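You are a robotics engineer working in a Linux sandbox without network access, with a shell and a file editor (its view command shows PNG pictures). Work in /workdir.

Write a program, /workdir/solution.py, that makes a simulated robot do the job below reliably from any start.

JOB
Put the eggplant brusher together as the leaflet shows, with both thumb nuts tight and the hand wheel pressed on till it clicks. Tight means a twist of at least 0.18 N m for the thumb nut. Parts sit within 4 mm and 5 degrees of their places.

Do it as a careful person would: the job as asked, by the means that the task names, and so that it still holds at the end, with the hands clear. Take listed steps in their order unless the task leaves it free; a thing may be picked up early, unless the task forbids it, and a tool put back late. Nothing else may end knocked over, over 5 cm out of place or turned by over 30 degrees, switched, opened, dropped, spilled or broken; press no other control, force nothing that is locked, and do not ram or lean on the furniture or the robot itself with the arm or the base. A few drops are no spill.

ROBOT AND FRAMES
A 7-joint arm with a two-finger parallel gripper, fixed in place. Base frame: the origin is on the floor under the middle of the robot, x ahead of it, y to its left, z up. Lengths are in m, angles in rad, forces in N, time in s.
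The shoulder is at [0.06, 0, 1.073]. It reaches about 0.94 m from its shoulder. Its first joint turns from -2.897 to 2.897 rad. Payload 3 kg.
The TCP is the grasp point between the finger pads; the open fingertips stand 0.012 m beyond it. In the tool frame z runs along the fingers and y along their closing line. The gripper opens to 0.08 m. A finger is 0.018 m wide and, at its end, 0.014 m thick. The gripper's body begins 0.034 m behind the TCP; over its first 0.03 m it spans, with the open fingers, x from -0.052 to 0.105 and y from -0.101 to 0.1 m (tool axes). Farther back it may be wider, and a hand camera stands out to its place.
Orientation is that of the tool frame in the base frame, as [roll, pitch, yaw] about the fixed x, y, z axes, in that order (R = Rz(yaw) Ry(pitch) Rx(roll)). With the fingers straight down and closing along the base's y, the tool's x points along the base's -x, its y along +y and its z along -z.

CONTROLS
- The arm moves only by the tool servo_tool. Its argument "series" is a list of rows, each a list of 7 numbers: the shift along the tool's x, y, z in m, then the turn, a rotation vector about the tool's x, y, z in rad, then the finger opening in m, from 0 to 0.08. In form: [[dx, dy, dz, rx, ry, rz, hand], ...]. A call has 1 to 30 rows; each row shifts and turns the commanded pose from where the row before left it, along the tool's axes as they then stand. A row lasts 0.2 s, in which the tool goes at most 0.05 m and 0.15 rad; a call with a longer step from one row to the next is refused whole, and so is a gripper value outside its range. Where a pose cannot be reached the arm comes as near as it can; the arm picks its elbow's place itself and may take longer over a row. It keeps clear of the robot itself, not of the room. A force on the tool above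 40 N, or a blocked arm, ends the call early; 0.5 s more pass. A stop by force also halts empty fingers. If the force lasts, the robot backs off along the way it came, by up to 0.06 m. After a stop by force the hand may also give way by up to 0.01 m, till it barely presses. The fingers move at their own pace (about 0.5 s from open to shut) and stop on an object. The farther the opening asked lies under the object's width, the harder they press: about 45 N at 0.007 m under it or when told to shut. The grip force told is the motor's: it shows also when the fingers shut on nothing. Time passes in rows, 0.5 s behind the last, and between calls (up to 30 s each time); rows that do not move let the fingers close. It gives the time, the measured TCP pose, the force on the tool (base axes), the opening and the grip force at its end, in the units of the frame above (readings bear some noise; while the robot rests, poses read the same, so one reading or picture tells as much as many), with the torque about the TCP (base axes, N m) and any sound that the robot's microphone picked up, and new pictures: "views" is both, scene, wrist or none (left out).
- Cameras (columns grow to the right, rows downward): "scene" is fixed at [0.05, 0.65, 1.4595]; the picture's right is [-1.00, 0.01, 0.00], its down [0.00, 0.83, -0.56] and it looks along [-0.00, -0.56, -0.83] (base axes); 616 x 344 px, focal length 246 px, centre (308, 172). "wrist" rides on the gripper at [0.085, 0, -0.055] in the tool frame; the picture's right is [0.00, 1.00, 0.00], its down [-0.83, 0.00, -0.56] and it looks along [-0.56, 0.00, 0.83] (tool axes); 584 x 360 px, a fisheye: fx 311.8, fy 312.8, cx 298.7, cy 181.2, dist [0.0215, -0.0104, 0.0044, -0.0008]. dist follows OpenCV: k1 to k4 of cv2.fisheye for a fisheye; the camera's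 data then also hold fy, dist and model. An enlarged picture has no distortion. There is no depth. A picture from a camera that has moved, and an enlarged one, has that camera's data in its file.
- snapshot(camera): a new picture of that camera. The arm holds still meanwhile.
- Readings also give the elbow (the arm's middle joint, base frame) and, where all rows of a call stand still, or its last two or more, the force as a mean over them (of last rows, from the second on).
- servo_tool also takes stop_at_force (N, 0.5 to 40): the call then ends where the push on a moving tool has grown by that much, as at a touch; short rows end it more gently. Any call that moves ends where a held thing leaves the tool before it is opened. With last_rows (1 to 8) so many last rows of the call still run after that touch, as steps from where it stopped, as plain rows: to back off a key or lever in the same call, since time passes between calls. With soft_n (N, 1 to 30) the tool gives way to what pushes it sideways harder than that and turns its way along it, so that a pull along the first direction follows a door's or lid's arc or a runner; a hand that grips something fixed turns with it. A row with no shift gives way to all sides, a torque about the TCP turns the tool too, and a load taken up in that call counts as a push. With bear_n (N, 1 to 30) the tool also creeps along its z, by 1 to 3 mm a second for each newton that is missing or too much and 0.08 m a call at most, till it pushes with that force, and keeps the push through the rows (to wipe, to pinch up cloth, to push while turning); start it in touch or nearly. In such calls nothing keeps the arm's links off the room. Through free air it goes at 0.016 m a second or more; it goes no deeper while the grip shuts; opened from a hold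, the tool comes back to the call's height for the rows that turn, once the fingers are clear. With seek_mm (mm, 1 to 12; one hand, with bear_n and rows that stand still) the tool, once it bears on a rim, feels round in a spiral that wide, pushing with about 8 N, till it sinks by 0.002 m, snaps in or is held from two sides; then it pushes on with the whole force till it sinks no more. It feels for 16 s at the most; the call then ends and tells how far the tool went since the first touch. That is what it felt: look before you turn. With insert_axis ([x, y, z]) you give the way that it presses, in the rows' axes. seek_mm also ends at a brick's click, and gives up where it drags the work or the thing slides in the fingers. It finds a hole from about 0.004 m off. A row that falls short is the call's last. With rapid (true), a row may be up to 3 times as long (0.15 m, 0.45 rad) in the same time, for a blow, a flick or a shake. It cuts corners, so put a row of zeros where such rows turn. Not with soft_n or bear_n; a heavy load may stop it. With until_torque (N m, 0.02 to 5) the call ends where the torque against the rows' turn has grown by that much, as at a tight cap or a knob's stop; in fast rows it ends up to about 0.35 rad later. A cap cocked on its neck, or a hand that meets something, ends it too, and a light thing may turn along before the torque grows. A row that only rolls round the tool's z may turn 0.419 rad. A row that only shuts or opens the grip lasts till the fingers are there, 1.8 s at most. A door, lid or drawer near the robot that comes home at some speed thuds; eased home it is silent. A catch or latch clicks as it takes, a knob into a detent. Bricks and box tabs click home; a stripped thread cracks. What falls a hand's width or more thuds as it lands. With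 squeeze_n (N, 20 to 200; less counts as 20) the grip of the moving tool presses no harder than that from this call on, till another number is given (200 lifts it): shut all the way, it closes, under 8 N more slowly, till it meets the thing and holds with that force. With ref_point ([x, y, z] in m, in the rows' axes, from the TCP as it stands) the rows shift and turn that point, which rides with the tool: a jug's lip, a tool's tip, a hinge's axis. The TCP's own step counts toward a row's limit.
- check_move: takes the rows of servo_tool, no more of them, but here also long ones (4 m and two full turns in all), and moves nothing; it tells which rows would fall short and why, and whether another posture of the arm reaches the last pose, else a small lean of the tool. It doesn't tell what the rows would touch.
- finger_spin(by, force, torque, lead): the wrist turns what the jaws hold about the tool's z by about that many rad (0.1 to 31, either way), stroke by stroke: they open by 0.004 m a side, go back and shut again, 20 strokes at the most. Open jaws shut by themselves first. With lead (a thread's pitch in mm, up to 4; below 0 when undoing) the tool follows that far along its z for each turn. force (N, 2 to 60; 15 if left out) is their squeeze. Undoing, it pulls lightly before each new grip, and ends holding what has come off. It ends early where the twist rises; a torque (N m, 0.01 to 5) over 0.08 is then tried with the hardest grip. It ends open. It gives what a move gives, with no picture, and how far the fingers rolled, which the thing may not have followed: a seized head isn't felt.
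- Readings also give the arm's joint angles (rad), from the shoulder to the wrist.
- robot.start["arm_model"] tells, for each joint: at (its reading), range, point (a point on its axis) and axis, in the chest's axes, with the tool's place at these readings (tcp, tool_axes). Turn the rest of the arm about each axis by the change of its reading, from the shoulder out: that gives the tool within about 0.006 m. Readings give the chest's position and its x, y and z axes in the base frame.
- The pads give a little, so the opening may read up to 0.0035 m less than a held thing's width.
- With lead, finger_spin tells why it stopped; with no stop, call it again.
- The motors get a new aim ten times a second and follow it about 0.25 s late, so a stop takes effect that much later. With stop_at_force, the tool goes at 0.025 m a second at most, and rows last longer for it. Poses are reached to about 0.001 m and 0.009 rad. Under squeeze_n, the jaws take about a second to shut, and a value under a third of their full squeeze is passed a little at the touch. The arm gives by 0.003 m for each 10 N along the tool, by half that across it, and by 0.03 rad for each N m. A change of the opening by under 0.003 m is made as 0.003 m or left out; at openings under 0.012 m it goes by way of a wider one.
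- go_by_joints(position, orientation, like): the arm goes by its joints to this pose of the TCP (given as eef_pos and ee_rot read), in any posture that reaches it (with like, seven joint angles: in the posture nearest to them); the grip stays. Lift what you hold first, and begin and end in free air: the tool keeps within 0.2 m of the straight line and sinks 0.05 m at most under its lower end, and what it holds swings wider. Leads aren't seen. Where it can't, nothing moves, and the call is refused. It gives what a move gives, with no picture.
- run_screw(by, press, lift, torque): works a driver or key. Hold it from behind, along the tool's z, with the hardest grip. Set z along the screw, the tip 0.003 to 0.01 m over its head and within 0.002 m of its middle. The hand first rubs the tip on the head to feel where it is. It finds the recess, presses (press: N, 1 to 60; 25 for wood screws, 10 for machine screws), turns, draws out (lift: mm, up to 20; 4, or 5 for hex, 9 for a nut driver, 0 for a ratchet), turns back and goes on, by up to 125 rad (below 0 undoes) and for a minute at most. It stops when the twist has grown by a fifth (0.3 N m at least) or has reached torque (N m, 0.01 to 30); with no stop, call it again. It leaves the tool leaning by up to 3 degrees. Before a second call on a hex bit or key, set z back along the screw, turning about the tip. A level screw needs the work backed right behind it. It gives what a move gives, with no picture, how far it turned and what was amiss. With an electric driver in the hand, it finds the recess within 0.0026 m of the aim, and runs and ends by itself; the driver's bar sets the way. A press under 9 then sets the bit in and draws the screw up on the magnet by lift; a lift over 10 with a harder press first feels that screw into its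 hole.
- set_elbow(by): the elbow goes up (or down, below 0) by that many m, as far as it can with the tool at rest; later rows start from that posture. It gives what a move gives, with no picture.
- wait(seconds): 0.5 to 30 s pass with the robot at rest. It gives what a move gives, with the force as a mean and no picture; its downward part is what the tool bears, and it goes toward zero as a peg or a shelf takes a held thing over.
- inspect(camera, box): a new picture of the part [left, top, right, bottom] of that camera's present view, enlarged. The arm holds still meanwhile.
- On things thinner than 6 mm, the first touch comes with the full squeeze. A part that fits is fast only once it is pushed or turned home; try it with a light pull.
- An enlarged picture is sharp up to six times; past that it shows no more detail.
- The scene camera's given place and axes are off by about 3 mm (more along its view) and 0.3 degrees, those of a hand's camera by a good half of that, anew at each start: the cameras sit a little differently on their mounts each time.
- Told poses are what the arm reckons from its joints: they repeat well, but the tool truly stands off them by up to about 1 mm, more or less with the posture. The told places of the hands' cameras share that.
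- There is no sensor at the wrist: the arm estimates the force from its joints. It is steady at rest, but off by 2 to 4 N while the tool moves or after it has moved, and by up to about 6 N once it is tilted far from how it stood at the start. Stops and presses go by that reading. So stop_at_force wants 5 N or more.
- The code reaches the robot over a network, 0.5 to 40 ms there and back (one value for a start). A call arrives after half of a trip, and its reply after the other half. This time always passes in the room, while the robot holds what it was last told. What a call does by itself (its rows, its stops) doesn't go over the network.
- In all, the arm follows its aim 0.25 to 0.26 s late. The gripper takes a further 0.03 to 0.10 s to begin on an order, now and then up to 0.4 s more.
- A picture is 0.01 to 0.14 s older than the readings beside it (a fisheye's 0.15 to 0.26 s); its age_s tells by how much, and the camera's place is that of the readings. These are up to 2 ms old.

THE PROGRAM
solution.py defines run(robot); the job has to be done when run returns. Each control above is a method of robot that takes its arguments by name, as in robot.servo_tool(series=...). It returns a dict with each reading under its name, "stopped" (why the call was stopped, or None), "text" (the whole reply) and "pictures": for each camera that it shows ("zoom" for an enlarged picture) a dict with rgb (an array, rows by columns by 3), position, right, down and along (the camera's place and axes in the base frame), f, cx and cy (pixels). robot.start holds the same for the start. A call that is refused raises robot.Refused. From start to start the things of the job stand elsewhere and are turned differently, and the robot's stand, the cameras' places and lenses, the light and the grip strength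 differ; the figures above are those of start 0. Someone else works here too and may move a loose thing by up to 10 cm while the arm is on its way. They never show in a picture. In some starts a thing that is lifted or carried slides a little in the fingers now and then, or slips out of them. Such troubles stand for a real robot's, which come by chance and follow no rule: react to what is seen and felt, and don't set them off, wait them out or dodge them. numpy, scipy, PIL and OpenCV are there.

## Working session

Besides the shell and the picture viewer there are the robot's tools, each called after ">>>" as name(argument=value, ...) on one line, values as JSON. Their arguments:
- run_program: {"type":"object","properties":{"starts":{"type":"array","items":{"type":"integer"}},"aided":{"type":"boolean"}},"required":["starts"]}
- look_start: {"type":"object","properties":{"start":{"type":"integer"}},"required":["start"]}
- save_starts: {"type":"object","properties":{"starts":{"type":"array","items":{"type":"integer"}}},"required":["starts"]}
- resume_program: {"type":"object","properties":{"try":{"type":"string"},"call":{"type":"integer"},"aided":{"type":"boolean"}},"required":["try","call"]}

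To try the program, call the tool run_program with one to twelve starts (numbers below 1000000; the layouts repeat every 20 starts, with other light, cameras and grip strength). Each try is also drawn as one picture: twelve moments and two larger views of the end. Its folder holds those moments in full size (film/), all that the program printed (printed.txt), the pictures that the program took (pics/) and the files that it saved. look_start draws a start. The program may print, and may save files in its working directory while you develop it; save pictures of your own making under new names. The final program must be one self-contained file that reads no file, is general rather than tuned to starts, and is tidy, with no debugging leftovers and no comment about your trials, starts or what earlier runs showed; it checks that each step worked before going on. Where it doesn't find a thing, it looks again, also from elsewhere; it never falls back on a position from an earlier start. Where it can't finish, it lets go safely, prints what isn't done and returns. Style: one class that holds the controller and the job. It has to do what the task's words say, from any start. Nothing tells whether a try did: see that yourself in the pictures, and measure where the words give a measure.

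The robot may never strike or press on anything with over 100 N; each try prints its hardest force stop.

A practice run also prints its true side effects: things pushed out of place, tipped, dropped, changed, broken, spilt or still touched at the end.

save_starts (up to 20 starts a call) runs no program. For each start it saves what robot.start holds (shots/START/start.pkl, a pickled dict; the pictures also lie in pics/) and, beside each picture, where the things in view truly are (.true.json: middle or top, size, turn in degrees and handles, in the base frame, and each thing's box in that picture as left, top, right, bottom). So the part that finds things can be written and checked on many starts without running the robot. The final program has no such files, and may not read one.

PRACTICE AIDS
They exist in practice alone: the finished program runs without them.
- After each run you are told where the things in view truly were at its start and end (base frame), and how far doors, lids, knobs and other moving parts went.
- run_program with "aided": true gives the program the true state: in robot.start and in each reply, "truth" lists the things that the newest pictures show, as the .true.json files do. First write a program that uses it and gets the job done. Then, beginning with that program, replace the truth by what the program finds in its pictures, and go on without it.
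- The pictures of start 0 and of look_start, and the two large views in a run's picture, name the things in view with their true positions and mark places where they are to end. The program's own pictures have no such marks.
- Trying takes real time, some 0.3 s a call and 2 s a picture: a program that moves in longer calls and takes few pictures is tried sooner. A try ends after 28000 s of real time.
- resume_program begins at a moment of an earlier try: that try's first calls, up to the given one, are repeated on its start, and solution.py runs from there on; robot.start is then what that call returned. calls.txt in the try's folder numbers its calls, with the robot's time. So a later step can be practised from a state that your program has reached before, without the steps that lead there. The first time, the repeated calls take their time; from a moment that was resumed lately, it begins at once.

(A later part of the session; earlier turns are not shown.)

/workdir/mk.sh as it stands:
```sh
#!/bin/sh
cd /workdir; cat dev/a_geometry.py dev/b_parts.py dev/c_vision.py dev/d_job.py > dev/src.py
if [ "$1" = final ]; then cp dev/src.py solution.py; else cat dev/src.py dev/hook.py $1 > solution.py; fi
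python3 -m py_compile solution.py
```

```bash
cd /workdir && sed -n 960,1400p dev/d_job.py
```

```text
        """Takes up a part for its seat; one that is already part of the way in is only gripped."""
        self.reach_for(thing, plan)
        self.take_hold(thing, plan)
        if not any(self.started(thing.T, seat) for seat in SEATS if seat.kind is thing.kind):
            self.lift(thing, plan)

    def pry(self, thing, plan):
        """Swings the fallen guard onto its long edge, and slides the loosened fingers along it to a deep grip."""
        thing.trail.append(apply(thing.T, thing.kind.middle))
        self.reach_for(thing, plan)
        self.set_opening(0)
        self.follow(thing.T @ plan.path, step=0.005)
        self.glide(shifted(self.aim, -0.004 * UP), step=0.002, stop_at_force=5)
        thing.T = self.tool @ inv(plan.pinch)
        plan = self.plan_seat(thing, plan.seat, self.tool[:3, 1]) or Bag(grip=plan.pinch, width=0.005, margin=0.005)
        self.set_opening(plan.width + 0.005)
        self.glide(thing.T @ plan.grip, step=0.005, stop_at_force=9)
        self.take_hold(thing, plan)
        self.hold.T = self.hold.seen
        self.lift(thing, plan)

    def lay_aside(self, thing, plan):
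        thing.trail.append(apply(thing.T, thing.kind.middle))
        self.reach_for(thing, plan)
        self.take_hold(thing, plan)
        self.lift(thing, plan)
        self.set_down(plan)

    def drag(self, thing, plan):
        thing.trail.append(apply(thing.T, thing.kind.middle))
        self.set_opening(0)
        self.travel(shifted(plan.touch, 0.06 * UP))
        self.still_there(thing)
        self.creep(shifted(plan.touch, 0.006 * UP))
        if not self.glide(shifted(plan.touch, -0.006 * UP), step=0.001, stop_at_force=5):
            self.glide(shifted(self.aim, -0.002 * UP))
            self.glide(shifted(self.aim, plan.way), step=0.005, stop_at_force=15)
        thing.T = shifted(thing.T, (self.tool - plan.touch)[:3, 3] * (1, 1, 0))
        self.move(backed(self.aim), step=0.005)
        self.rise()

    def shift_frame(self, _, plan):
        """Draws the frame over the bench by a wall; the arm gives under the pull, so it aims a little beyond."""
        self.reach_for(self.frame, plan)
        self.shut_on(self.frame, plan)
        start, goal = self.aim, plan.move @ self.aim
        self.glide(blend(start, goal, 1 + 0.004 / norm((goal - start)[:3, 3])), step=0.003)
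        self.glide(self.tool)
        self.frame.T = self.station = plan.move @ self.frame.T
        self.set_opening(plan.width + plan.margin)
        self.move(backed(self.aim), step=0.005)
        self.locate(self.frame)

    def tool_at(self, seat, home, out):
        """The tool's pose with the held thing so far out of its seat."""
        return self.frame.T @ shifted(home, -out * seat.way) @ inv(self.hold.T)

    def shortfall(self, seat, home):
        return (home[:3, 3] - (inv(self.frame.T) @ self.tool @ self.hold.T)[:3, 3]) @ seat.way

    def present(self, seat, home):
        """Brings the held thing just before its seat, in line with it."""
        out = seat.depth + 0.008
        self.carry(self.tool_at(seat, home, out))
        before = self.frame.T
        views = [self.picture(apply(before, home[:3, 3] * (0.7, 0.5, 0) + 0.06 * UP), 0.12)]
        if not self.sight_frame(views):
            views = self.look(apply(before, self.frame.kind.corners), 0.24, 0.42, 61, 2, but=self.carried(self.frame))
            if not self.sight_frame(views):
                self.frame.T = None
                raise Setback("the frame is not where it was")
            self.carry(self.tool_at(seat, home, out))
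        if norm((self.frame.T - before)[:3, 3]) > 0.008:
            raise Setback("the frame has been moved")
        if self.held.name == "nut":
            self.check_keeper(views, home)
        self.check_hold()
        self.creep(pose(self.tool_at(seat, home, out)[:3, 3] * (1, 1, 0) + self.aim[2, 3] * UP,
                        self.tool_at(seat, home, out)[:3, :3]))
        self.creep(self.tool_at(seat, home, out))
        self.check_hold()
        self.creep(self.tool_at(seat, home, out - 0.004))

    def check_keeper(self, views, home):
        """The keeper that a nut is to clamp has to lie square still; if not, it counts as loose again."""
        keeper = min((t for t in self.others() if t.name == "keeper"), key=lambda t: norm((t.home - home)[:3, 3]))
        fit = self.remeasure(keeper, views, (1, 1, 0.3, 0.3, 0.3, 6))
        skew = min(attitude_gap(keeper.kind, fit.T, T) for T in self.frame.T @ keeper.seat.poses)
        if fit.quality < 0.4 or skew > 2.5:
            self.note_seat(keeper, None)
            raise Setback("a keeper has been knocked askew")

    def slot_in(self, seat, home):
        """Slides the held guard down its two slots; caught at one end, it swings in the fingers and is tried again."""
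        seen = inv(self.hold.T) @ self.hold.seen
        for x, y in ((0, 0), (1.6, 0), (-1.6, 0), (0, 1.5), (0, -1.5), (3.2, 0), (-3.2, 0)):
            line = home @ drawn(x - np.clip(seen[0, 3] / MM, -1, 1), y, 0)
            before = self.hold.T
            for out in (seat.depth + 0.003, seat.depth - 0.008, seat.depth - 0.016, -0.003):
                self.glide(self.tool_at(seat, line, out), step=0.002, stop_at_force=6)
                if out < seat.depth:
                    self.check_hold()
                    if (self.shortfall(seat, home) > max(out, 0) + seat.slack
                            or attitude_gap(seat.kind, before, self.hold.T) > 2.5):
                        break
            else:
                return
            self.draw_back(seat, home)
            if not self.held:
                break
        raise Setback(f"the {seat.name} does not go into its slots")

    def insert(self, seat, home):
        """Feeds the held thing in; where it catches it feels for the way, and failing that draws back."""
        self.glide(self.tool_at(seat, home, -0.003), step=0.002, stop_at_force=7)
        if self.shortfall(seat, home) > seat.slack:
            axis = self.aim[:3, :3].T @ self.frame.T[:3, :3] @ seat.way
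            self.call("servo_tool", series=[[0, 0, 0, 0, 0, 0, 0]] * 3, bear_n=9, seek_mm=3, insert_axis=axis.tolist())
            self.aim = self.tool
            self.glide(shifted(self.aim, self.aim[:3, :3] @ axis * (self.shortfall(seat, home) + 0.003)),
                       step=0.002, stop_at_force=7)
        if self.shortfall(seat, home) > seat.slack:
            self.draw_back(seat, home)
            raise Setback(f"the {seat.name} does not go in")

    def draw_back(self, seat, home):
        out = seat.depth + 0.008 - self.shortfall(seat, home)
        if not self.glide(shifted(self.aim, self.frame.T[:3, :3] @ seat.way * -out), step=0.003, stop_at_force=12):
            self.let_go(0.006)

    def tighten(self, seat):
        """Spins the held nut down its stud till it is tight."""
        nut, self.held = self.held, None
        nut.T = self.tool @ self.hold.T
        for _ in range(7):
            tight = "rose to the torque" in str(self.call("finger_spin", by=31, lead=PITCH, torque=TWIST))
            self.aim, self.opening = self.tool, self.state["finger_gap"]
            if self.arm["range"][6][1] - self.state["joint angles"][6] < 0.15:
                self.glide(self.aim @ pose(R=angles(z=-90)))
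            if tight:
                break
        self.move(backed(self.aim), step=0.005)
        if not tight:
            raise Setback(f"the {seat.name} does not come tight")

    def press_on(self, seat, home):
        """Pushes the held wheel along its shaft, bit by bit, till it clicks."""
        way = self.frame.T[:3, :3] @ seat.way
        for _ in range(30):
            if self.clicked or self.shortfall(seat, home) < -0.006 or -way @ self.state["force"] > 35:
                break
            self.glide(shifted(self.aim, 0.001 * way))
        if not self.clicked:
            self.draw_back(seat, home)
            raise Setback(f"the {seat.name} does not click")
        self.glide(pose(self.tool[:3, 3], self.aim[:3, :3]))

    def confirm(self, thing, seat, home):
        """Looks at a part that has been put in; if it sits in its place, it belongs to the frame from now on."""
        kind = thing.kind
        thing.T = self.frame.T @ home
        views = self.look_at(thing, least=0.1)
        self.sight_frame(views)
        thing.T = goal = self.frame.T @ home
        fit = self.remeasure(thing, views, (3, 3, 3, 3, 3, 3))
        thing.T, thing.dropped = fit.T, True
        off = (apply(goal, kind.middle) - apply(fit.T, kind.middle)) @ self.frame.T[:3, :3]
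        square = attitude_gap(kind, fit.T, goal) < 4
        if fit.quality < 0.55 or not square or norm(off) > 0.003 or off @ seat.way > seat.proud:
            raise Setback(f"the {seat.name} does not sit in its place")
        self.note_seat(thing, seat)

    def note_seat(self, thing, seat):
        """Makes a part belong to the frame, also in how that looks, or with no seat counts it as loose again."""
        thing.seat, thing.home = seat, inv(self.frame.T) @ thing.T
        self.frame.kind = PARTS["frame"]
        for seated in self.carried(self.frame)[1:]:
            self.frame.kind = joined(self.frame.kind, seated.kind, seated.home)

    # ------------------------------------------------------------ the job

    def set_up(self):
        if self.station is None:
            wide = self.find_frame()
            self.calibrate()
            self.station, self.centre = self.frame.T, self.frame.T[:3, 3]
            self.chart(wide)
        kit = [t for t in self.things if t.name != "packet"]
        self.survey(kit)
        self.area = hull(np.vstack([apply(t.T, t.kind.corners) for t in kit]))

    def take(self, seat):
        """Grips a part for a seat; one that can't be taken so as to go in is first moved into the open."""
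        loose = [t for t in self.things if t.kind is seat.kind and not t.seat]
        if self.frame.T is None or any(t.T is None for t in loose):
            self.survey(loose)
        for _ in range(10):
            thing = min(loose, key=lambda t: self.urgency(t, seat)) if len(loose) > 1 else loose[0]
            self.locate(thing)
            _, action, plan = self.next_move(thing, seat)
            if not plan or action != self.fetch and len(thing.trail) > MOST_MOVES:
                break
            action(thing, plan)
            if self.held:
                return
        raise Setback(f"the {thing.name} can't be brought to lie so that it can be taken")

    def urgency(self, thing, seat):
        """Of two like parts the one that is in the way comes first, else the one that is easier to take."""
        if thing.T is None:
            return np.inf
        return self.next_move(thing, seat)[0] - 9000 * self.started(thing.T, seat) - 500 * thing.dropped

    def started(self, T, seat):
        """Whether a part at a pose is already in line with its seat and part of the way in."""
        local = inv(self.frame.T) @ T
        return (off_line(seat, local) < 0.002 and (seat.poses[0] - local)[:3, 3] @ seat.way < seat.depth - 0.003
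                and min(attitude_gap(seat.kind, local, home) for home in seat.poses) < 8)

    @property
    def open_seats(self):
        return [seat for seat in SEATS if not any(t.seat is seat for t in self.things)]

    def fit_part(self):
        """Puts in the next part that the leaflet calls for."""
        seat = self.open_seats[0]
        if self.held and (self.held.kind is not seat.kind or self.frame.T is None or self.hold.tries > 1
                          or not self.plan_seat(self.held, seat)):
            self.put_away()
        if not self.held:
            self.take(seat)
        thing, plan = self.held, self.plan_seat(self.held, seat)
        if not plan:
            thing.reserve += RESERVE
            raise Setback(f"the {thing.name} does not sit well in the fingers")
        home = seat.poses[plan.index]
        self.hold.tries += 1
        self.clicked = False
        if not self.started(self.tool @ self.hold.T, seat):
            self.present(seat, home)
        if thing is self.guard:
            self.slot_in(seat, home)
        else:
            self.insert(seat, home)
        if thing.name == "wheel":
            self.press_on(seat, home)
        if thing.name == "nut":
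            self.tighten(seat)
        else:
            self.let_go(plan.release)
        self.confirm(thing, seat, home)
        print(f"The {seat.name} is in place.")

    def put_away(self):
        """Frees the hand by putting back what it holds, or by laying it on the bench."""
        seat = next(seat for seat in self.open_seats if seat.kind is self.held.kind)
        plan = self.plan(self.held, self.hold.origin[None], np.zeros(1), 0.02 * UP) or self.plan_aside(self.held, seat)
        if not plan:
            raise Setback(f"there is no room to lay the {self.held.name} down")
        self.set_down(plan)

    def recover(self):
        """Gets the hand back into free air."""
        self.aim = self.tool
        if self.held:
            self.glide(shifted(self.aim, 0.02 * UP), step=0.005, stop_at_force=15)
            self.check_hold()
        else:
            if self.raised(self.aim)[2, 3] > self.aim[2, 3] + 0.05:
                self.glide(backed(self.aim), step=0.005)
            self.rise()

    def persist(self, step):
        """Tries a step again and again; tells whether it worked."""
        for self.tries in range(TRIES):
            try:
                if self.tries:
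                    self.recover()
                step()
                return True
            except (Setback, self.robot.Refused) as setback:
                print(setback)
        return False

    def clear_away(self):
        """Lays down what may still be held, in the end just where it is, and lifts the hand clear."""
        if self.held and self.tries < TRIES - 2:
            self.put_away()
        elif self.held:
            self.glide(shifted(self.aim, (self.bench - self.aim[2, 3]) * UP), step=0.005, stop_at_force=6)
            self.let_go(0.008)
        self.aim = self.tool
        self.rise()

    def assemble(self):
        going = self.persist(self.set_up)
        for _ in range(len(SEATS) + 4):  # with a few to spare for parts that are put in twice
            going = going and bool(self.open_seats) and self.persist(self.fit_part)
        self.persist(self.clear_away)
        undone = ", ".join(seat.name for seat in self.open_seats)
        print(f"Not done: {undone}" if undone else "The brusher is assembled.")


def backed(T):
    """A tool pose drawn back along the fingers."""
    return shifted(T, -0.025 * T[:3, 2])


def fingertips_on(thing, leans):
    """Tool poses all round with the shut fingertips on top of a thing, leaning by pairs of angles."""
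    top = np.r_[apply(thing.T, thing.kind.middle)[:2], apply(thing.T, thing.kind.corners)[:, 2].max()]
    poses = np.array([pose(top, angles(x, y, heading) @ DOWN) @ drawn(8 * np.sign(y), 13 * np.sign(x), -13)
                      for x, y in leans for heading in range(0, 360, 10)])
    for _ in range(4):
        gaps = clearance(poses, blocks(fingers(0)), gather([(thing.kind.blocks, thing.T)]))
        poses = shifted(poses, np.minimum(MM - gaps, 0)[:, None] * UP)
    return poses


def askew(grips, roll):
    """Grips on the guard, rolled round its top edge till one pad meets that edge and the other fingertip the face;
    with the gaps between the fingers."""
    depth = 0.085 - grips[..., 2, 3] - 0.012 * grips[..., 2, 2] + 0.009 * np.abs(grips[..., 2, 0])
    gaps = (depth * abs(np.sin(np.radians(roll))) + 0.005) / np.cos(np.radians(roll))
    edge, across = drawn(0, 2.5 * np.sign(roll), 85), np.array([0, -np.sign(roll), 0])
    return edge @ pose(R=angles(x=roll)) @ inv(edge) @ shifted(grips, (gaps[..., None] - 0.005) / 2 * across), gaps


def levelled(kind, T):
    """The pose turned about the thing's middle into the nearest of the ways in which it lies flat."""
    if kind.axis is None:
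        up = max(np.r_[T[:3, :3].T, -T[:3, :3].T], key=lambda v: v[2])
    else:
        axis = T[:3, kind.axis]
        up = axis * np.sign(axis[2]) if abs(axis[2]) > 0.7 else unit(UP - axis * axis[2])
    R = turn(unit(np.cross(up, UP)) * np.arccos(min(up[2], 1))) @ T[:3, :3]
    return pose(apply(T, kind.middle) - R @ kind.middle, R)


def crowding(room, least):
    """The cost of passing things this closely."""
    return np.where(room > least, np.maximum(0.004 - room, 0) * 8000, np.inf)


def run(robot):
    Assembler(robot).assemble()
```

```bash
cd /workdir && ./mk.sh final && cp solution.py dev/final_b.py && wc -l solution.py && awk 'length>120' solution.py | wc -l && grep -n -i "open(\|pickle\|truth\[\|\"truth\"\|start [0-9]\|trial\|debug\|import " solution.py | head -20; sed -n 1,30p solution.py
```

```text
2159 solution.py
0
7:from itertools import islice, product
8:from types import SimpleNamespace as Bag
10:import cv2
11:import numpy as np
12:from scipy.spatial.transform import Rotation
735:        trials = [pose(middle + chance.normal(0, 0.1 * scale * kind.size, 3), turn(chance.normal(0, 0.35 * scale, 3)))
737:        fit = measure(views, maps, kind, max(trials, key=lambda T: agreement(maps, kind, T)[0]), others, FREE)
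"""Assembles the eggplant brusher: pan, brushes, keepers, thumb nuts, hand wheel, splash guard.

Every thing is found by its colour and outline in the hand camera's pictures and then measured by
fitting its edges. Grips are chosen against a block model of the hand and of what stands around.
Drawings of the parts are in mm and degrees; all else is in m and rad.
"""
from itertools import islice, product
from types import SimpleNamespace as Bag

import cv2
import numpy as np
from scipy.spatial.transform import Rotation

MM = 1e-3
UP = np.array([0.0, 0.0, 1.0])
DOWN = np.diag([-1.0, 1.0, -1.0])  # the tool's axes with the fingers straight down
MOST_LEAN = 62  # degrees by which the fingers may be off plumb
inv = np.linalg.inv
norm = np.linalg.norm


# ---------------------------------------------------------------- geometry

def turn(vector):
    return Rotation.from_rotvec(vector).as_matrix()


def turn_vector(R):
    return Rotation.from_matrix(R).as_rotvec()
```

```bash
cd /workdir && grep -n "truth" dev/[abcd]_*.py; sed -i 's/\btruth\b/kept/g' dev/d_job.py && ./mk.sh final && cp solution.py dev/final_b.py && grep -c truth solution.py
```

```text
dev/d_job.py:620:        truth = thing.T, self.held
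dev/d_job.py:623:        thing.T, self.held = truth
dev/d_job.py:809:        truth, frame.T = frame.T, T
dev/d_job.py:812:        frame.T = truth
0
```

>>> run_program(starts=[432,433,434,435,436,437,438,439,440,441,442,443])

```text
start 432: the program ran to its end; ended at 956 s after 459 calls; force stops 0; side effects: br nut0 on the floor; picture: runs/064_start432/film.png
truly, at the start (base frame, m): brusher frame middle [0.709, 0.395, 0.791], turned -43.0 degrees; dirt pan middle [0.835, 0.253, 0.751], turned 45.0 degrees; drive brush middle [0.481, 0.563, 0.769], turned -57.0 degrees; short brush middle [0.505, 0.498, 0.769], turned -57.0 degrees; bearing keeper middle [0.529, 0.25, 0.758], turned 22.0 degrees; bearing keeper middle [0.416, 0.371, 0.75], turned -85.0 degrees; splash guard middle [0.639, 0.212, 0.79], turned -42.0 degrees; thumb nut middle [0.498, 0.345, 0.752], turned -133.0 degrees; thumb nut middle [0.693, 0.235, 0.748], turned -116.0 degrees; hand wheel middle [0.696, 0.114, 0.775], turned -132.0 degrees; fittings board middle [0.602, 0.204, 0.752], turned -42.0 degrees
truly, at the end (base frame, m): brusher frame middle [0.709, 0.395, 0.791], turned -43.0 degrees; dirt pan middle [0.708, 0.394, 0.761], turned -43.0 degrees; drive brush middle [0.703, 0.36, 0.801], turned -133.0 degrees; short brush middle [0.728, 0.416, 0.801], turned 47.0 degrees; bearing keeper middle [0.645, 0.455, 0.817], turned 137.0 degrees; bearing keeper middle [0.772, 0.336, 0.817], turned -43.0 degrees; splash guard middle [0.639, 0.212, 0.79], turned -42.0 degrees; thumb nut middle [0.693, 0.235, 0.748], turned -116.0 degrees; hand wheel middle [0.696, 0.114, 0.775], turned -132.0 degrees; seed packet middle [0.418, 0.636, 0.749], turned -48.0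 degrees; brown mailer right back ear middle [0.281, 0.734, 0.741], turned to 0.0 degrees (shut 90.0, open 0.0); brown mailer right inner wall middle [0.282, 0.623, 0.741], turned to -0.0 degrees (shut 90.0, open 0.0); brown mailer right lid wing middle [0.332, 0.796, 0.741], turned to 0.0 degrees (shut 90.0, open 0.0); brown mailer right wall top middle [0.259, 0.646, 0.741], turned to -0.0 degrees (shut 90.0, open 0.0); seed packet middle [0.326, 0.544, 0.749], turned -41.0 degrees; brown mailer right outer wall middle [0.235, 0.67, 0.741], turned to -0.0 degrees (shut 90.0, open 0.0)
truly, parts that move: brown mailer right inner wall turns from 90 (shut) to 0 (open) degrees: -0 at the start, -0 to -0 on the way, -0 at the end; brown mailer right wall top turns from 90 (shut) to 0 (open) degrees: -0 at the start, -0 to -0 on the way, -0 at the end; brown mailer right back ear turns from 90 (shut) to 0 (open) degrees: 0 at the start, 0 to 0 on the way, 0 at the end; brown mailer right outer wall turns from 90 (shut) to 0 (open) degrees: -0 at the start, -0 to -0 on the way, -0 at the end; brown mailer right lid wing turns from 90 (shut) to 0 (open) degrees: 0 at the start, 0 to 0 on the way, 0 at the end
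The dirt pan is in place.
The drive brush is in place.
The short brush is in place.
The right keeper is in place.
The left keeper is in place.
the nut slipped out of the fingers
the nut slipped out of the fingers
not found: nut
the nut is not where it was
not found: nut
the nut is not where it was
not found: nut
the nut is not where it was
the nut is not where it was
not found: nut
Not done: right thumb nut, left thumb nut, hand wheel, splash guard

start 433: the program ran to its end; ended at 1014 s after 487 calls; force stops 0; side effects: none; picture: runs/064_start433/film.png
truly, at the start (base frame, m): brusher frame middle [0.623, 0.424, 0.791], turned -49.0 degrees; dirt pan middle [0.806, 0.333, 0.751], turned 22.0 degrees; drive brush middle [0.433, 0.592, 0.769], turned -52.0 degrees; short brush middle [0.463, 0.529, 0.769], turned -52.0 degrees; bearing keeper middle [0.375, 0.41, 0.75], turned -112.0 degrees; bearing keeper middle [0.498, 0.336, 0.758], turned 62.0 degrees; splash guard middle [0.606, 0.275, 0.79], turned -47.0 degrees; thumb nut middle [0.556, 0.191, 0.748], turned 41.0 degrees; thumb nut middle [0.408, 0.32, 0.748], turned 12.0 degrees; hand wheel middle [0.654, 0.172, 0.775], turned -137.0 degrees; seed packet middle [0.291, 0.579, 0.749], turned -41.0 degrees; brown mailer right inner wall middle [0.247, 0.658, 0.741], turned to -0.0 degrees (shut 90.0, open 0.0); roller rest middle [0.441, 0.556, 0.747], turned -52.0 degrees; brown mailer right wall top middle [0.223, 0.682, 0.741], turned to -0.0 degrees (shut 90.0, open 0.0); brown mailer right front ear middle [0.135, 0.66, 0.741], turned to -0.0 degrees (shut 90.0, open 0.0); seed packet middle [0.383, 0.671, 0.749], turned -48.0 degrees
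truly, at the end (base frame, m): brusher frame middle [0.622, 0.424, 0.791], turned -49.0 degrees; dirt pan middle [0.623, 0.424, 0.761], turned -49.0 degrees; drive brush middle [0.61, 0.393, 0.801], turned -139.0 degrees; short brush middle [0.645, 0.442, 0.801], turned 41.0 degrees; bearing keeper middle [0.68, 0.358, 0.817], turned 132.0 degrees; bearing keeper middle [0.565, 0.49, 0.817], turned 131.0 degrees; splash guard middle [0.668, 0.463, 0.812], turned 131.0 degrees; thumb nut middle [0.565, 0.489, 0.835], turned -159.0 degrees; thumb nut middle [0.68, 0.358, 0.835], turned 166.0 degrees; hand wheel middle [0.677, 0.317, 0.801], turned -139.0 degrees; brusher leaflet middle [0.777, 0.646, 0.873], turned -45.0 degrees; fittings board middle [0.569, 0.271, 0.752], turned -47.0 degrees; roller rest middle [0.441, 0.555, 0.747], turned -52.0 degrees; seed packet middle [0.383, 0.671, 0.749], turned -48.0 degrees
truly, parts that move: brown mailer right inner wall turns from 90 (shut) to 0 (open) degrees: -0 at the start, -0 to -0 on the way, -0 at the end; brown mailer right wall top turns from 90 (shut) to 0 (open) degrees: -0 at the start, -0 to -0 on the way, -0 at the end; brown mailer right front ear turns from 90 (shut) to 0 (open) degrees: -0 at the start, -0 to -0 on the way, -0 at the end; brown mailer right outer wall turns from 90 (shut) to 0 (open) degrees: -0 at the start, -0 to -0 on the way, -0 at the end
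the dirt pan does not sit in its place
The dirt pan is in place.
The drive brush is in place.
The short brush is in place.
the fingers missed the keeper
The right keeper is in place.
The left keeper is in place.
The right thumb nut is in place.
The left thumb nut is in place.
The hand wheel is in place.
The splash guard is in place.
The brusher is assembled.

start 434: the program ran to its end; ended at 1027 s after 473 calls; force stops 0; side effects: none; picture: runs/064_start434/film.png
truly, at the start (base frame, m): brusher frame middle [0.579, 0.355, 0.791], turned -132.0 degrees; dirt pan middle [0.698, 0.218, 0.751], turned -119.0 degrees; drive brush middle [0.382, 0.5, 0.769], turned -33.0 degrees; short brush middle [0.431, 0.45, 0.769], turned -33.0 degrees; bearing keeper middle [0.365, 0.273, 0.754], turned -129.0 degrees; bearing keeper middle [0.442, 0.286, 0.758], turned 44.0 degrees; splash guard middle [0.541, 0.196, 0.79], turned -46.0 degrees; thumb nut middle [0.42, 0.188, 0.748], turned 27.0 degrees; thumb nut middle [0.471, 0.206, 0.756], turned 131.0 degrees; hand wheel middle [0.591, 0.094, 0.775], turned -136.0 degrees; fittings board middle [0.503, 0.19, 0.752], turned -46.0 degrees
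truly, at the end (base frame, m): brusher frame middle [0.589, 0.398, 0.791], turned -134.0 degrees; dirt pan middle [0.589, 0.398, 0.761], turned 46.0 degrees; drive brush middle [0.558, 0.408, 0.801], turned 136.0 degrees; short brush middle [0.61, 0.378, 0.801], turned 136.0 degrees; bearing keeper middle [0.529, 0.336, 0.817], turned -134.0 degrees; bearing keeper middle [0.649, 0.461, 0.817], turned 46.0 degrees; splash guard middle [0.632, 0.356, 0.812], turned 46.0 degrees; thumb nut middle [0.528, 0.336, 0.835], turned 83.0 degrees; thumb nut middle [0.65, 0.461, 0.835], turned 65.0 degrees; hand wheel middle [0.487, 0.336, 0.801], turned 136.0 degrees; brusher leaflet middle [0.779, 0.531, 0.873], turned -60.0 degrees; fittings board middle [0.503, 0.19, 0.752], turned -46.0 degrees; roller rest middle [0.402, 0.469, 0.747], turned -33.0 degrees
truly, parts that move: light switch rocker turns from -7 (shut) to 7 (open) degrees: 7 at the start, 7 to 7 on the way, 7 at the end; second light switch rocker turns from -7 (shut) to 7 (open) degrees: 7 at the start, 7 to 7 on the way, 7 at the end; brown mailer right inner wall turns from 90 (shut) to 0 (open) degrees: -0 at the start, -0 to -0 on the way, -0 at the end; brown mailer right wall top turns from 90 (shut) to 0 (open) degrees: -0 at the start, -0 to -0 on the way, -0 at the end; brown mailer right outer wall turns from 90 (shut) to 0 (open) degrees: -0 at the start, -0 to -0 on the way, -0 at the end
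the pan has been moved
The dirt pan is in place.
The drive brush is in place.
The short brush is in place.
The right keeper is in place.
The left keeper is in place.
The right thumb nut is in place.
The left thumb nut is in place.
The hand wheel is in place.
The splash guard is in place.
The brusher is assembled.

start 435: the program ran to its end; ended at 1035 s after 476 calls; force stops 0; side effects: none; picture: runs/064_start435/film.png
truly, at the start (base frame, m): brusher frame middle [0.525, 0.411, 0.791], turned -49.0 degrees; dirt pan middle [0.69, 0.288, 0.751], turned -52.0 degrees; drive brush middle [0.338, 0.556, 0.769], turned -38.0 degrees; short brush middle [0.382, 0.502, 0.769], turned -38.0 degrees; bearing keeper middle [0.404, 0.351, 0.754], turned 29.0 degrees; bearing keeper middle [0.261, 0.414, 0.75], turned -138.0 degrees; splash guard middle [0.499, 0.231, 0.79], turned -45.0 degrees; thumb nut middle [0.606, 0.122, 0.749], turned -95.0 degrees; thumb nut middle [0.435, 0.244, 0.756], turned 169.0 degrees; hand wheel middle [0.551, 0.129, 0.775], turned -135.0 degrees; fittings board middle [0.462, 0.224, 0.752], turned -45.0 degrees; roller rest middle [0.355, 0.524, 0.747], turned -38.0 degrees; seed packet middle [0.185, 0.544, 0.749], turned -41.0 degrees
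truly, at the end (base frame, m): brusher frame middle [0.525, 0.411, 0.791], turned -49.0 degrees; dirt pan middle [0.525, 0.41, 0.761], turned -49.0 degrees; drive brush middle [0.512, 0.381, 0.801], turned -139.0 degrees; short brush middle [0.547, 0.429, 0.801], turned -139.0 degrees; bearing keeper middle [0.468, 0.477, 0.817], turned -49.0 degrees; bearing keeper middle [0.582, 0.345, 0.817], turned 130.0 degrees; splash guard middle [0.57, 0.451, 0.812], turned 131.0 degrees; thumb nut middle [0.582, 0.345, 0.835], turned -32.0 degrees; thumb nut middle [0.468, 0.477, 0.835], turned -49.0 degrees; hand wheel middle [0.579, 0.304, 0.801], turned -139.0 degrees; brusher leaflet middle [0.757, 0.572, 0.873], turned -45.0 degrees; roller rest middle [0.356, 0.523, 0.747], turned -38.0 degrees; fittings board middle [0.459, 0.222, 0.752], turned -46.0 degrees; seed packet middle [0.276, 0.636, 0.749], turned -48.0 degrees
truly, parts that move: brown mailer right inner wall turns from 90 (shut) to 0 (open) degrees: -0 at the start, -0 to -0 on the way, -0 at the end; brown mailer right wall top turns from 90 (shut) to 0 (open) degrees: -0 at the start, -0 to -0 on the way, -0 at the end; brown mailer right outer wall turns from 90 (shut) to 0 (open) degrees: -0 at the start, -0 to -0 on the way, -0 at the end
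the pan slipped out of the fingers
The dirt pan is in place.
The drive brush is in place.
The short brush is in place.
The right keeper is in place.
The left keeper is in place.
The right thumb nut is in place.
The left thumb nut is in place.
The hand wheel is in place.
The splash guard is in place.
The brusher is assembled.

start 436: the program ran to its end; ended at 917 s after 411 calls; force stops 0; side effects: none; picture: runs/064_start436/film.png
truly, at the start (base frame, m): brusher frame middle [0.583, 0.45, 0.791], turned -56.0 degrees; dirt pan middle [0.719, 0.293, 0.751], turned 146.0 degrees; drive brush middle [0.377, 0.623, 0.769], turned -40.0 degrees; short brush middle [0.42, 0.568, 0.769], turned -40.0 degrees; bearing keeper middle [0.409, 0.243, 0.75], turned 40.0 degrees; bearing keeper middle [0.407, 0.361, 0.758], turned -138.0 degrees; splash guard middle [0.535, 0.266, 0.79], turned -45.0 degrees; thumb nut middle [0.286, 0.426, 0.748], turned -151.0 degrees; thumb nut middle [0.666, 0.197, 0.748], turned -113.0 degrees; hand wheel middle [0.586, 0.165, 0.775], turned -135.0 degrees; seed packet middle [0.22, 0.579, 0.749], turned -41.0 degrees; brown mailer right front ear middle [0.065, 0.66, 0.741], turned to -0.0 degrees (shut 90.0, open 0.0); brown mailer right inner wall middle [0.176, 0.658, 0.741], turned to -0.0 degrees (shut 90.0, open 0.0); brown mailer right wall top middle [0.153, 0.682, 0.741], turned to -0.0 degrees (shut 90.0, open 0.0); brown mailer right outer wall middle [0.129, 0.706, 0.741], turned to -0.0 degrees (shut 90.0, open 0.0); brown mailer front wall middle [-0.004, 0.727, 0.741], turned to 0.0 degrees (shut 90.0, open 0.0)
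truly, at the end (base frame, m): brusher frame middle [0.582, 0.449, 0.791], turned -57.0 degrees; dirt pan middle [0.583, 0.45, 0.761], turned -57.0 degrees; drive brush middle [0.566, 0.422, 0.801], turned -147.0 degrees; short brush middle [0.607, 0.465, 0.801], turned 33.0 degrees; bearing keeper middle [0.535, 0.522, 0.817], turned -57.0 degrees; bearing keeper middle [0.63, 0.377, 0.817], turned -57.0 degrees; splash guard middle [0.632, 0.483, 0.812], turned 123.0 degrees; thumb nut middle [0.534, 0.522, 0.835], turned -160.0 degrees; thumb nut middle [0.63, 0.377, 0.835], turned 35.0 degrees; hand wheel middle [0.622, 0.337, 0.801], turned -147.0 degrees; brusher leaflet middle [0.652, 0.68, 0.873], turned -45.0 degrees; roller rest middle [0.393, 0.589, 0.747], turned -40.0 degrees; fittings board middle [0.497, 0.26, 0.752], turned -45.0 degrees
truly, parts that move: brown mailer right front ear turns from 90 (shut) to 0 (open) degrees: -0 at the start, -0 to -0 on the way, -0 at the end; brown mailer right inner wall turns from 90 (shut) to 0 (open) degrees: -0 at the start, -0 to -0 on the way, -0 at the end; brown mailer right wall top turns from 90 (shut) to 0 (open) degrees: -0 at the start, -0 to -0 on the way, -0 at the end; brown mailer right outer wall turns from 90 (shut) to 0 (open) degrees: -0 at the start, -0 to -0 on the way, -0 at the end; brown mailer front wall turns from 90 (shut) to 0 (open) degrees: 0 at the start, 0 to 0 on the way, 0 at the end; brown mailer right back ear turns from 90 (shut) to 0 (open) degrees: 0 at the start, 0 to 0 on the way, 0 at the end
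The dirt pan is in place.
The drive brush is in place.
The short brush is in place.
The right keeper is in place.
The left keeper is in place.
The right thumb nut is in place.
The left thumb nut is in place.
The hand wheel is in place.
The splash guard is in place.
The brusher is assembled.

start 437: the program ran to its end; ended at 981 s after 439 calls; force stops 0; side effects: none; picture: runs/064_start437/film.png
truly, at the start (base frame, m): brusher frame middle [0.537, 0.549, 0.791], turned -43.0 degrees; dirt pan middle [0.707, 0.447, 0.751], turned -37.0 degrees; drive brush middle [0.349, 0.729, 0.769], turned -49.0 degrees; short brush middle [0.381, 0.667, 0.769], turned -49.0 degrees; bearing keeper middle [0.291, 0.544, 0.75], turned 23.0 degrees; bearing keeper middle [0.398, 0.473, 0.758], turned 44.0 degrees; splash guard middle [0.496, 0.382, 0.79], turned -46.0 degrees; thumb nut middle [0.333, 0.368, 0.748], turned -72.0 degrees; thumb nut middle [0.607, 0.389, 0.748], turned -116.0 degrees; hand wheel middle [0.547, 0.28, 0.775], turned -136.0 degrees; fittings board middle [0.459, 0.376, 0.752], turned -46.0 degrees
truly, at the end (base frame, m): brusher frame middle [0.535, 0.548, 0.791], turned -44.0 degrees; dirt pan middle [0.536, 0.549, 0.761], turned 136.0 degrees; drive brush middle [0.526, 0.517, 0.801], turned -134.0 degrees; short brush middle [0.557, 0.568, 0.801], turned 46.0 degrees; bearing keeper middle [0.473, 0.608, 0.817], turned -44.0 degrees; bearing keeper middle [0.599, 0.487, 0.817], turned 141.0 degrees; splash guard middle [0.577, 0.591, 0.812], turned 136.0 degrees; thumb nut middle [0.598, 0.488, 0.835], turned 92.0 degrees; thumb nut middle [0.473, 0.608, 0.835], turned 32.0 degrees; hand wheel middle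 [0.599, 0.447, 0.801], turned -134.0 degrees; brusher leaflet middle [0.682, 0.707, 0.873], turned -45.0 degrees; roller rest middle [0.359, 0.693, 0.747], turned -49.0 degrees; fittings board middle [0.459, 0.376, 0.752], turned -46.0 degrees; seed packet middle [0.276, 0.777, 0.749], turned -48.0 degrees
truly, parts that move: brown mailer right inner wall turns from 90 (shut) to 0 (open) degrees: -0 at the start, -0 to -0 on the way, -0 at the end; brown mailer right wall top turns from 90 (shut) to 0 (open) degrees: -0 at the start, -0 to -0 on the way, -0 at the end; brown mailer right back ear turns from 90 (shut) to 0 (open) degrees: 0 at the start, 0 to 0 on the way, 0 at the end
The dirt pan is in place.
The drive brush is in place.
The short brush is in place.
The right keeper is in place.
The left keeper is in place.
The right thumb nut is in place.
The left thumb nut is in place.
The hand wheel is in place.
The splash guard is in place.
The brusher is assembled.

start 438: the program ran to its end; ended at 943 s after 428 calls; force stops 0; side effects: none; picture: runs/064_start438/film.png
truly, at the start (base frame, m): brusher frame middle [0.623, 0.267, 0.791], turned -46.0 degrees; dirt pan middle [0.781, 0.151, 0.751], turned 147.0 degrees; drive brush middle [0.424, 0.405, 0.769], turned -40.0 degrees; short brush middle [0.466, 0.349, 0.769], turned -40.0 degrees; bearing keeper middle [0.623, 0.109, 0.75], turned 57.0 degrees; bearing keeper middle [0.519, -0.01, 0.75], turned -136.0 degrees; splash guard middle [0.57, 0.089, 0.79], turned -45.0 degrees; thumb nut middle [0.404, 0.108, 0.748], turned 24.0 degrees; thumb nut middle [0.352, 0.242, 0.748], turned 60.0 degrees; hand wheel middle [0.622, -0.012, 0.775], turned -135.0 degrees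; seed packet middle [0.255, 0.402, 0.749], turned -41.0 degrees; brown mailer right inner wall middle [0.211, 0.482, 0.741], turned to -0.0 degrees (shut 90.0, open 0.0); brown mailer right wall top middle [0.188, 0.505, 0.741], turned to -0.0 degrees (shut 90.0, open 0.0); seed packet middle [0.347, 0.494, 0.749], turned -48.0 degrees; brown mailer right outer wall middle [0.164, 0.529, 0.741], turned to -0.0 degrees (shut 90.0, open 0.0); brown mailer right front ear middle [0.1, 0.483, 0.741], turned to -0.0 degrees (shut 90.0, open 0.0)
truly, at the end (base frame, m): brusher frame middle [0.623, 0.267, 0.791], turned -46.0 degrees; dirt pan middle [0.623, 0.268, 0.761], turned -46.0 degrees; drive brush middle [0.612, 0.237, 0.801], turned -136.0 degrees; short brush middle [0.644, 0.287, 0.801], turned 44.0 degrees; bearing keeper middle [0.563, 0.329, 0.817], turned 134.0 degrees; bearing keeper middle [0.684, 0.205, 0.817], turned -46.0 degrees; splash guard middle [0.666, 0.31, 0.812], turned 134.0 degrees; thumb nut middle [0.562, 0.329, 0.835], turned 179.0 degrees; thumb nut middle [0.684, 0.205, 0.835], turned 112.0 degrees; hand wheel middle [0.683, 0.164, 0.801], turned -136.0 degrees; brusher leaflet middle [0.705, 0.491, 0.873], turned -46.0 degrees; roller rest middle [0.439, 0.371, 0.747], turned -40.0 degrees; fittings board middle [0.532, 0.083, 0.752], turned -45.0 degrees; light switch rocker middle [1.04, 0.423, 1.243], turned to 7.0 degrees (shut -7.0, open 7.0)
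truly, parts that move: brown mailer right inner wall turns from 90 (shut) to 0 (open) degrees: -0 at the start, -0 to -0 on the way, -0 at the end; brown mailer right wall top turns from 90 (shut) to 0 (open) degrees: -0 at the start, -0 to -0 on the way, -0 at the end; brown mailer right outer wall turns from 90 (shut) to 0 (open) degrees: -0 at the start, -0 to -0 on the way, -0 at the end; brown mailer right front ear turns from 90 (shut) to 0 (open) degrees: -0 at the start, -0 to -0 on the way, -0 at the end; light switch rocker turns from -7 (shut) to 7 (open) degrees: 7 at the start, 7 to 7 on the way, 7 at the end; second light switch rocker turns from -7 (shut) to 7 (open) degrees: 7 at the start, 7 to 7 on the way, 7 at the end; brown mailer right back ear turns from 90 (shut) to 0 (open) degrees: 0 at the start, 0 to 0 on the way, 0 at the end
The dirt pan is in place.
The drive brush is in place.
The short brush is in place.
The right keeper is in place.
The left keeper is in place.
The right thumb nut is in place.
The left thumb nut is in place.
The hand wheel is in place.
The splash guard is in place.
The brusher is assembled.

start 439: the program ran to its end; ended at 902 s after 400 calls; force stops 0; side effects: none; picture: runs/064_start439/film.png
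truly, at the start (base frame, m): brusher frame middle [0.666, -0.16, 0.791], turned -95.0 degrees; dirt pan middle [0.657, -0.331, 0.751], turned 0.0 degrees; drive brush middle [0.62, 0.124, 0.769], turned -82.0 degrees; short brush middle [0.614, 0.055, 0.769], turned -82.0 degrees; bearing keeper middle [0.457, -0.106, 0.758], turned 0.0 degrees; bearing keeper middle [0.53, -0.075, 0.754], turned 134.0 degrees; splash guard middle [0.516, -0.24, 0.79], turned -90.0 degrees; thumb nut middle [0.41, -0.091, 0.748], turned -105.0 degrees; thumb nut middle [0.549, -0.395, 0.748], turned -107.0 degrees; hand wheel middle [0.481, -0.348, 0.775], turned 180.0 degrees; seed packet middle [0.515, 0.204, 0.749], turned -86.0 degrees; brown mailer right inner wall middle [0.54, 0.291, 0.741], turned to -0.0 degrees (shut 90.0, open 0.0); brown mailer right wall top middle [0.54, 0.324, 0.741], turned to -0.0 degrees (shut 90.0, open 0.0); seed packet middle [0.645, 0.204, 0.749], turned -93.0 degrees; roller rest middle [0.609, 0.089, 0.747], turned -82.0 degrees; brown mailer right outer wall middle [0.54, 0.358, 0.741], turned to -0.0 degrees (shut 90.0, open 0.0)
truly, at the end (base frame, m): brusher frame middle [0.666, -0.16, 0.791], turned -96.0 degrees; dirt pan middle [0.666, -0.16, 0.761], turned 85.0 degrees; drive brush middle [0.635, -0.172, 0.801], turned 174.0 degrees; short brush middle [0.694, -0.163, 0.801], turned 175.0 degrees; bearing keeper middle [0.657, -0.247, 0.817], turned 84.0 degrees; bearing keeper middle [0.674, -0.074, 0.817], turned -96.0 degrees; splash guard middle [0.726, -0.166, 0.812], turned 84.0 degrees; thumb nut middle [0.674, -0.074, 0.835], turned 166.0 degrees; thumb nut middle [0.657, -0.247, 0.835], turned -130.0 degrees; hand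 wheel middle [0.625, -0.273, 0.801], turned 174.0 degrees; brusher leaflet middle [0.936, -0.153, 0.873], turned -78.0 degrees; fittings board middle [0.485, -0.218, 0.752], turned -90.0 degrees; roller rest middle [0.609, 0.089, 0.747], turned -82.0 degrees
truly, parts that move: brown mailer right inner wall turns from 90 (shut) to 0 (open) degrees: -0 at the start, -0 to -0 on the way, -0 at the end; brown mailer right wall top turns from 90 (shut) to 0 (open) degrees: -0 at the start, -0 to -0 on the way, -0 at the end; brown mailer right outer wall turns from 90 (shut) to 0 (open) degrees: -0 at the start, -0 to -0 on the way, -0 at the end; light switch rocker turns from -7 (shut) to 7 (open) degrees: 7 at the start, 7 to 7 on the way, 7 at the end; second light switch rocker turns from -7 (shut) to 7 (open) degrees: 7 at the start, 7 to 7 on the way, 7 at the end
The dirt pan is in place.
The drive brush is in place.
The short brush is in place.
The right keeper is in place.
The left keeper is in place.
The right thumb nut is in place.
The left thumb nut is in place.
The hand wheel is in place.
The splash guard is in place.
The brusher is assembled.

start 440: the program ran to its end; ended at 1081 s after 498 calls; force stops 0; side effects: none; picture: runs/064_start440/film.png
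truly, at the start (base frame, m): brusher frame middle [0.619, 0.464, 0.791], turned -39.0 degrees; dirt pan middle [0.76, 0.333, 0.751], turned -47.0 degrees; drive brush middle [0.412, 0.652, 0.769], turned -38.0 degrees; short brush middle [0.456, 0.597, 0.769], turned -38.0 degrees; bearing keeper middle [0.379, 0.475, 0.75], turned -150.0 degrees; bearing keeper middle [0.446, 0.394, 0.758], turned 15.0 degrees; splash guard middle [0.579, 0.31, 0.79], turned -48.0 degrees; thumb nut middle [0.477, 0.246, 0.748], turned 149.0 degrees; thumb nut middle [0.543, 0.3, 0.756], turned -164.0 degrees; hand wheel middle [0.625, 0.207, 0.775], turned -138.0 degrees; seed packet middle [0.255, 0.614, 0.749], turned -41.0 degrees; brown mailer right inner wall middle [0.211, 0.694, 0.741], turned to -0.0 degrees (shut 90.0, open 0.0); roller rest middle [0.428, 0.619, 0.747], turned -38.0 degrees
truly, at the end (base frame, m): brusher frame middle [0.619, 0.464, 0.791], turned -39.0 degrees; dirt pan middle [0.62, 0.464, 0.761], turned 141.0 degrees; drive brush middle [0.613, 0.432, 0.801], turned -128.0 degrees; short brush middle [0.638, 0.486, 0.801], turned -129.0 degrees; bearing keeper middle [0.552, 0.517, 0.817], turned 142.0 degrees; bearing keeper middle [0.688, 0.41, 0.817], turned 141.0 degrees; splash guard middle [0.656, 0.511, 0.812], turned 141.0 degrees; thumb nut middle [0.687, 0.409, 0.835], turned 96.0 degrees; thumb nut middle [0.551, 0.518, 0.835], turned -3.0 degrees; hand wheel middle [0.692, 0.369, 0.801], turned -128.0 degrees; brusher leaflet middle [0.796, 0.642, 0.873], turned -35.0 degrees; fittings board middle [0.541, 0.306, 0.752], turned -48.0 degrees; roller rest middle [0.428, 0.619, 0.747], turned -38.0 degrees
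truly, parts that move: brown mailer right inner wall turns from 90 (shut) to 0 (open) degrees: -0 at the start, -0 to -0 on the way, -0 at the end; brown mailer right wall top turns from 90 (shut) to 0 (open) degrees: -0 at the start, -0 to -0 on the way, -0 at the end; brown mailer right back ear turns from 90 (shut) to 0 (open) degrees: 0 at the start, 0 to 0 on the way, 0 at the end; brown mailer right outer wall turns from 90 (shut) to 0 (open) degrees: -0 at the start, -0 to -0 on the way, -0 at the end; brown mailer right front ear turns from 90 (shut) to 0 (open) degrees: -0 at the start, -0 to -0 on the way, -0 at the end
The dirt pan is in place.
The drive brush is in place.
The short brush is in place.
the fingers missed the keeper
the keeper slipped out of the fingers
The right keeper is in place.
The left keeper is in place.
The right thumb nut is in place.
The left thumb nut is in place.
The hand wheel is in place.
The splash guard is in place.
The brusher is assembled.

start 441: the program ran to its end; ended at 1076 s after 490 calls; force stops 0; side effects: none; picture: runs/064_start441/film.png
truly, at the start (base frame, m): brusher frame middle [0.695, 0.426, 0.791], turned -53.0 degrees; dirt pan middle [0.835, 0.281, 0.751], turned 63.0 degrees; drive brush middle [0.504, 0.562, 0.769], turned -62.0 degrees; short brush middle [0.522, 0.495, 0.769], turned -62.0 degrees; bearing keeper middle [0.527, 0.335, 0.758], turned 144.0 degrees; bearing keeper middle [0.432, 0.401, 0.75], turned -135.0 degrees; splash guard middle [0.678, 0.234, 0.79], turned -42.0 degrees; thumb nut middle [0.529, 0.191, 0.748], turned 116.0 degrees; thumb nut middle [0.618, 0.225, 0.756], turned 143.0 degrees; hand wheel middle [0.736, 0.137, 0.775], turned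 -132.0 degrees; fittings board middle [0.641, 0.226, 0.752], turned -42.0 degrees
truly, at the end (base frame, m): brusher frame middle [0.668, 0.415, 0.791], turned -39.0 degrees; dirt pan middle [0.669, 0.415, 0.761], turned -39.0 degrees; drive brush middle [0.661, 0.383, 0.801], turned -129.0 degrees; short brush middle [0.687, 0.437, 0.801], turned -129.0 degrees; bearing keeper middle [0.736, 0.36, 0.817], turned 141.0 degrees; bearing keeper middle [0.6, 0.47, 0.817], turned -39.0 degrees; splash guard middle [0.706, 0.462, 0.812], turned 141.0 degrees; thumb nut middle [0.736, 0.361, 0.835], turned 154.0 degrees; thumb nut middle [0.6, 0.47, 0.835], turned -62.0 degrees; hand wheel middle [0.74, 0.32, 0.801], turned -129.0 degrees; brusher leaflet middle [0.856, 0.583, 0.873], turned -50.0 degrees; roller rest middle [0.506, 0.524, 0.747], turned -62.0 degrees; fittings board middle [0.641, 0.226, 0.752], turned -42.0 degrees; seed packet middle [0.418, 0.636, 0.749], turned -48.0 degrees
truly, parts that move: brown mailer right inner wall turns from 90 (shut) to 0 (open) degrees: -0 at the start, -0 to -0 on the way, -0 at the end; brown mailer right wall top turns from 90 (shut) to 0 (open) degrees: -0 at the start, -0 to -0 on the way, -0 at the end; brown mailer right back ear turns from 90 (shut) to 0 (open) degrees: 0 at the start, 0 to 0 on the way, 0 at the end
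The dirt pan is in place.
The drive brush is in place.
The short brush is in place.
The right keeper is in place.
The left keeper is in place.
The right thumb nut is in place.
The left thumb nut is in place.
The hand wheel is in place.
The splash guard is in place.
The brusher is assembled.

start 442: the program ran to its end; ended at 939 s after 418 calls; force stops 0; side effects: none; picture: runs/064_start442/film.png
truly, at the start (base frame, m): brusher frame middle [0.538, 0.329, 0.791], turned -42.0 degrees; dirt pan middle [0.682, 0.2, 0.751], turned 22.0 degrees; drive brush middle [0.335, 0.477, 0.769], turned -45.0 degrees; short brush middle [0.372, 0.418, 0.769], turned -45.0 degrees; bearing keeper middle [0.258, 0.328, 0.75], turned -133.0 degrees; bearing keeper middle [0.464, 0.247, 0.75], turned -130.0 degrees; splash guard middle [0.499, 0.16, 0.79], turned -45.0 degrees; thumb nut middle [0.355, 0.151, 0.748], turned 43.0 degrees; thumb nut middle [0.585, 0.006, 0.748], turned 81.0 degrees; hand wheel middle [0.551, 0.059, 0.775], turned -135.0 degrees; fittings board middle [0.462, 0.153, 0.752], turned -45.0 degrees
truly, at the end (base frame, m): brusher frame middle [0.537, 0.328, 0.791], turned -42.0 degrees; dirt pan middle [0.538, 0.329, 0.761], turned 138.0 degrees; drive brush middle [0.528, 0.297, 0.801], turned -133.0 degrees; short brush middle [0.557, 0.35, 0.801], turned -132.0 degrees; bearing keeper middle [0.602, 0.271, 0.817], turned -42.0 degrees; bearing keeper middle [0.473, 0.387, 0.817], turned 138.0 degrees; splash guard middle [0.577, 0.373, 0.812], turned 138.0 degrees; thumb nut middle [0.602, 0.27, 0.835], turned -169.0 degrees; thumb nut middle [0.473, 0.387, 0.835], turned 147.0 degrees; hand wheel middle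 [0.603, 0.229, 0.801], turned -133.0 degrees; brusher leaflet middle [0.654, 0.581, 0.873], turned -38.0 degrees; roller rest middle [0.348, 0.441, 0.747], turned -45.0 degrees; fittings board middle [0.462, 0.153, 0.752], turned -45.0 degrees; seed packet middle [0.276, 0.565, 0.749], turned -48.0 degrees
truly, parts that move: brown mailer right inner wall turns from 90 (shut) to 0 (open) degrees: -0 at the start, -0 to -0 on the way, -0 at the end; brown mailer right wall top turns from 90 (shut) to 0 (open) degrees: -0 at the start, -0 to -0 on the way, -0 at the end; brown mailer right outer wall turns from 90 (shut) to 0 (open) degrees: -0 at the start, -0 to -0 on the way, -0 at the end
The dirt pan is in place.
The drive brush is in place.
The short brush is in place.
The right keeper is in place.
The left keeper is in place.
The right thumb nut is in place.
The left thumb nut is in place.
The hand wheel is in place.
The splash guard is in place.
The brusher is assembled.

start 443: the program ran to its end; ended at 1242 s after 596 calls; force stops 1, the hardest at 40 N; side effects: none; picture: runs/064_start443/film.png
truly, at the start (base frame, m): brusher frame middle [0.619, 0.47, 0.791], turned -138.0 degrees; dirt pan middle [0.733, 0.365, 0.751], turned -132.0 degrees; drive brush middle [0.402, 0.678, 0.769], turned -33.0 degrees; short brush middle [0.45, 0.628, 0.769], turned -33.0 degrees; bearing keeper middle [0.392, 0.426, 0.758], turned -20.0 degrees; bearing keeper middle [0.331, 0.531, 0.75], turned 30.0 degrees; splash guard middle [0.533, 0.338, 0.79], turned -49.0 degrees; thumb nut middle [0.562, 0.568, 0.748], turned -136.0 degrees; thumb nut middle [0.51, 0.249, 0.756], turned -177.0 degrees; hand wheel middle [0.578,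 0.234, 0.775], turned -139.0 degrees; fittings board middle [0.495, 0.334, 0.752], turned -49.0 degrees
truly, at the end (base frame, m): brusher frame middle [0.644, 0.47, 0.791], turned -138.0 degrees; dirt pan middle [0.645, 0.47, 0.761], turned 42.0 degrees; drive brush middle [0.614, 0.482, 0.801], turned 132.0 degrees; short brush middle [0.663, 0.449, 0.801], turned -48.0 degrees; bearing keeper middle [0.709, 0.529, 0.817], turned 42.0 degrees; bearing keeper middle [0.579, 0.412, 0.817], turned -138.0 degrees; splash guard middle [0.684, 0.426, 0.812], turned 41.0 degrees; thumb nut middle [0.709, 0.528, 0.835], turned 32.0 degrees; thumb nut middle [0.579, 0.412, 0.835], turned 158.0 degrees; hand wheel middle [0.538, 0.415, 0.801], turned -48.0 degrees; fittings board middle [0.495, 0.335, 0.752], turned -48.0 degrees; brusher leaflet middle [0.735, 0.685, 0.873], turned -49.0 degrees
truly, parts that move: brown mailer right inner wall turns from 90 (shut) to 0 (open) degrees: -0 at the start, -0 to -0 on the way, -0 at the end; brown mailer right wall top turns from 90 (shut) to 0 (open) degrees: -0 at the start, -0 to -0 on the way, -0 at the end; brown mailer right back ear turns from 90 (shut) to 0 (open) degrees: 0 at the start, 0 to 0 on the way, 0 at the end; brown mailer right front ear turns from 90 (shut) to 0 (open) degrees: -0 at the start, -0 to -0 on the way, -0 at the end; brown mailer right outer wall turns from 90 (shut) to 0 (open) degrees: -0 at the start, -0 to -0 on the way, -0 at the end
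The dirt pan is in place.
The drive brush is in place.
The short brush is in place.
The right keeper is in place.
The left keeper is in place.
a keeper has been knocked askew
The right keeper is in place.
The right thumb nut is in place.
The left thumb nut is in place.
The hand wheel is in place.
The splash guard is in place.
The brusher is assembled.
```

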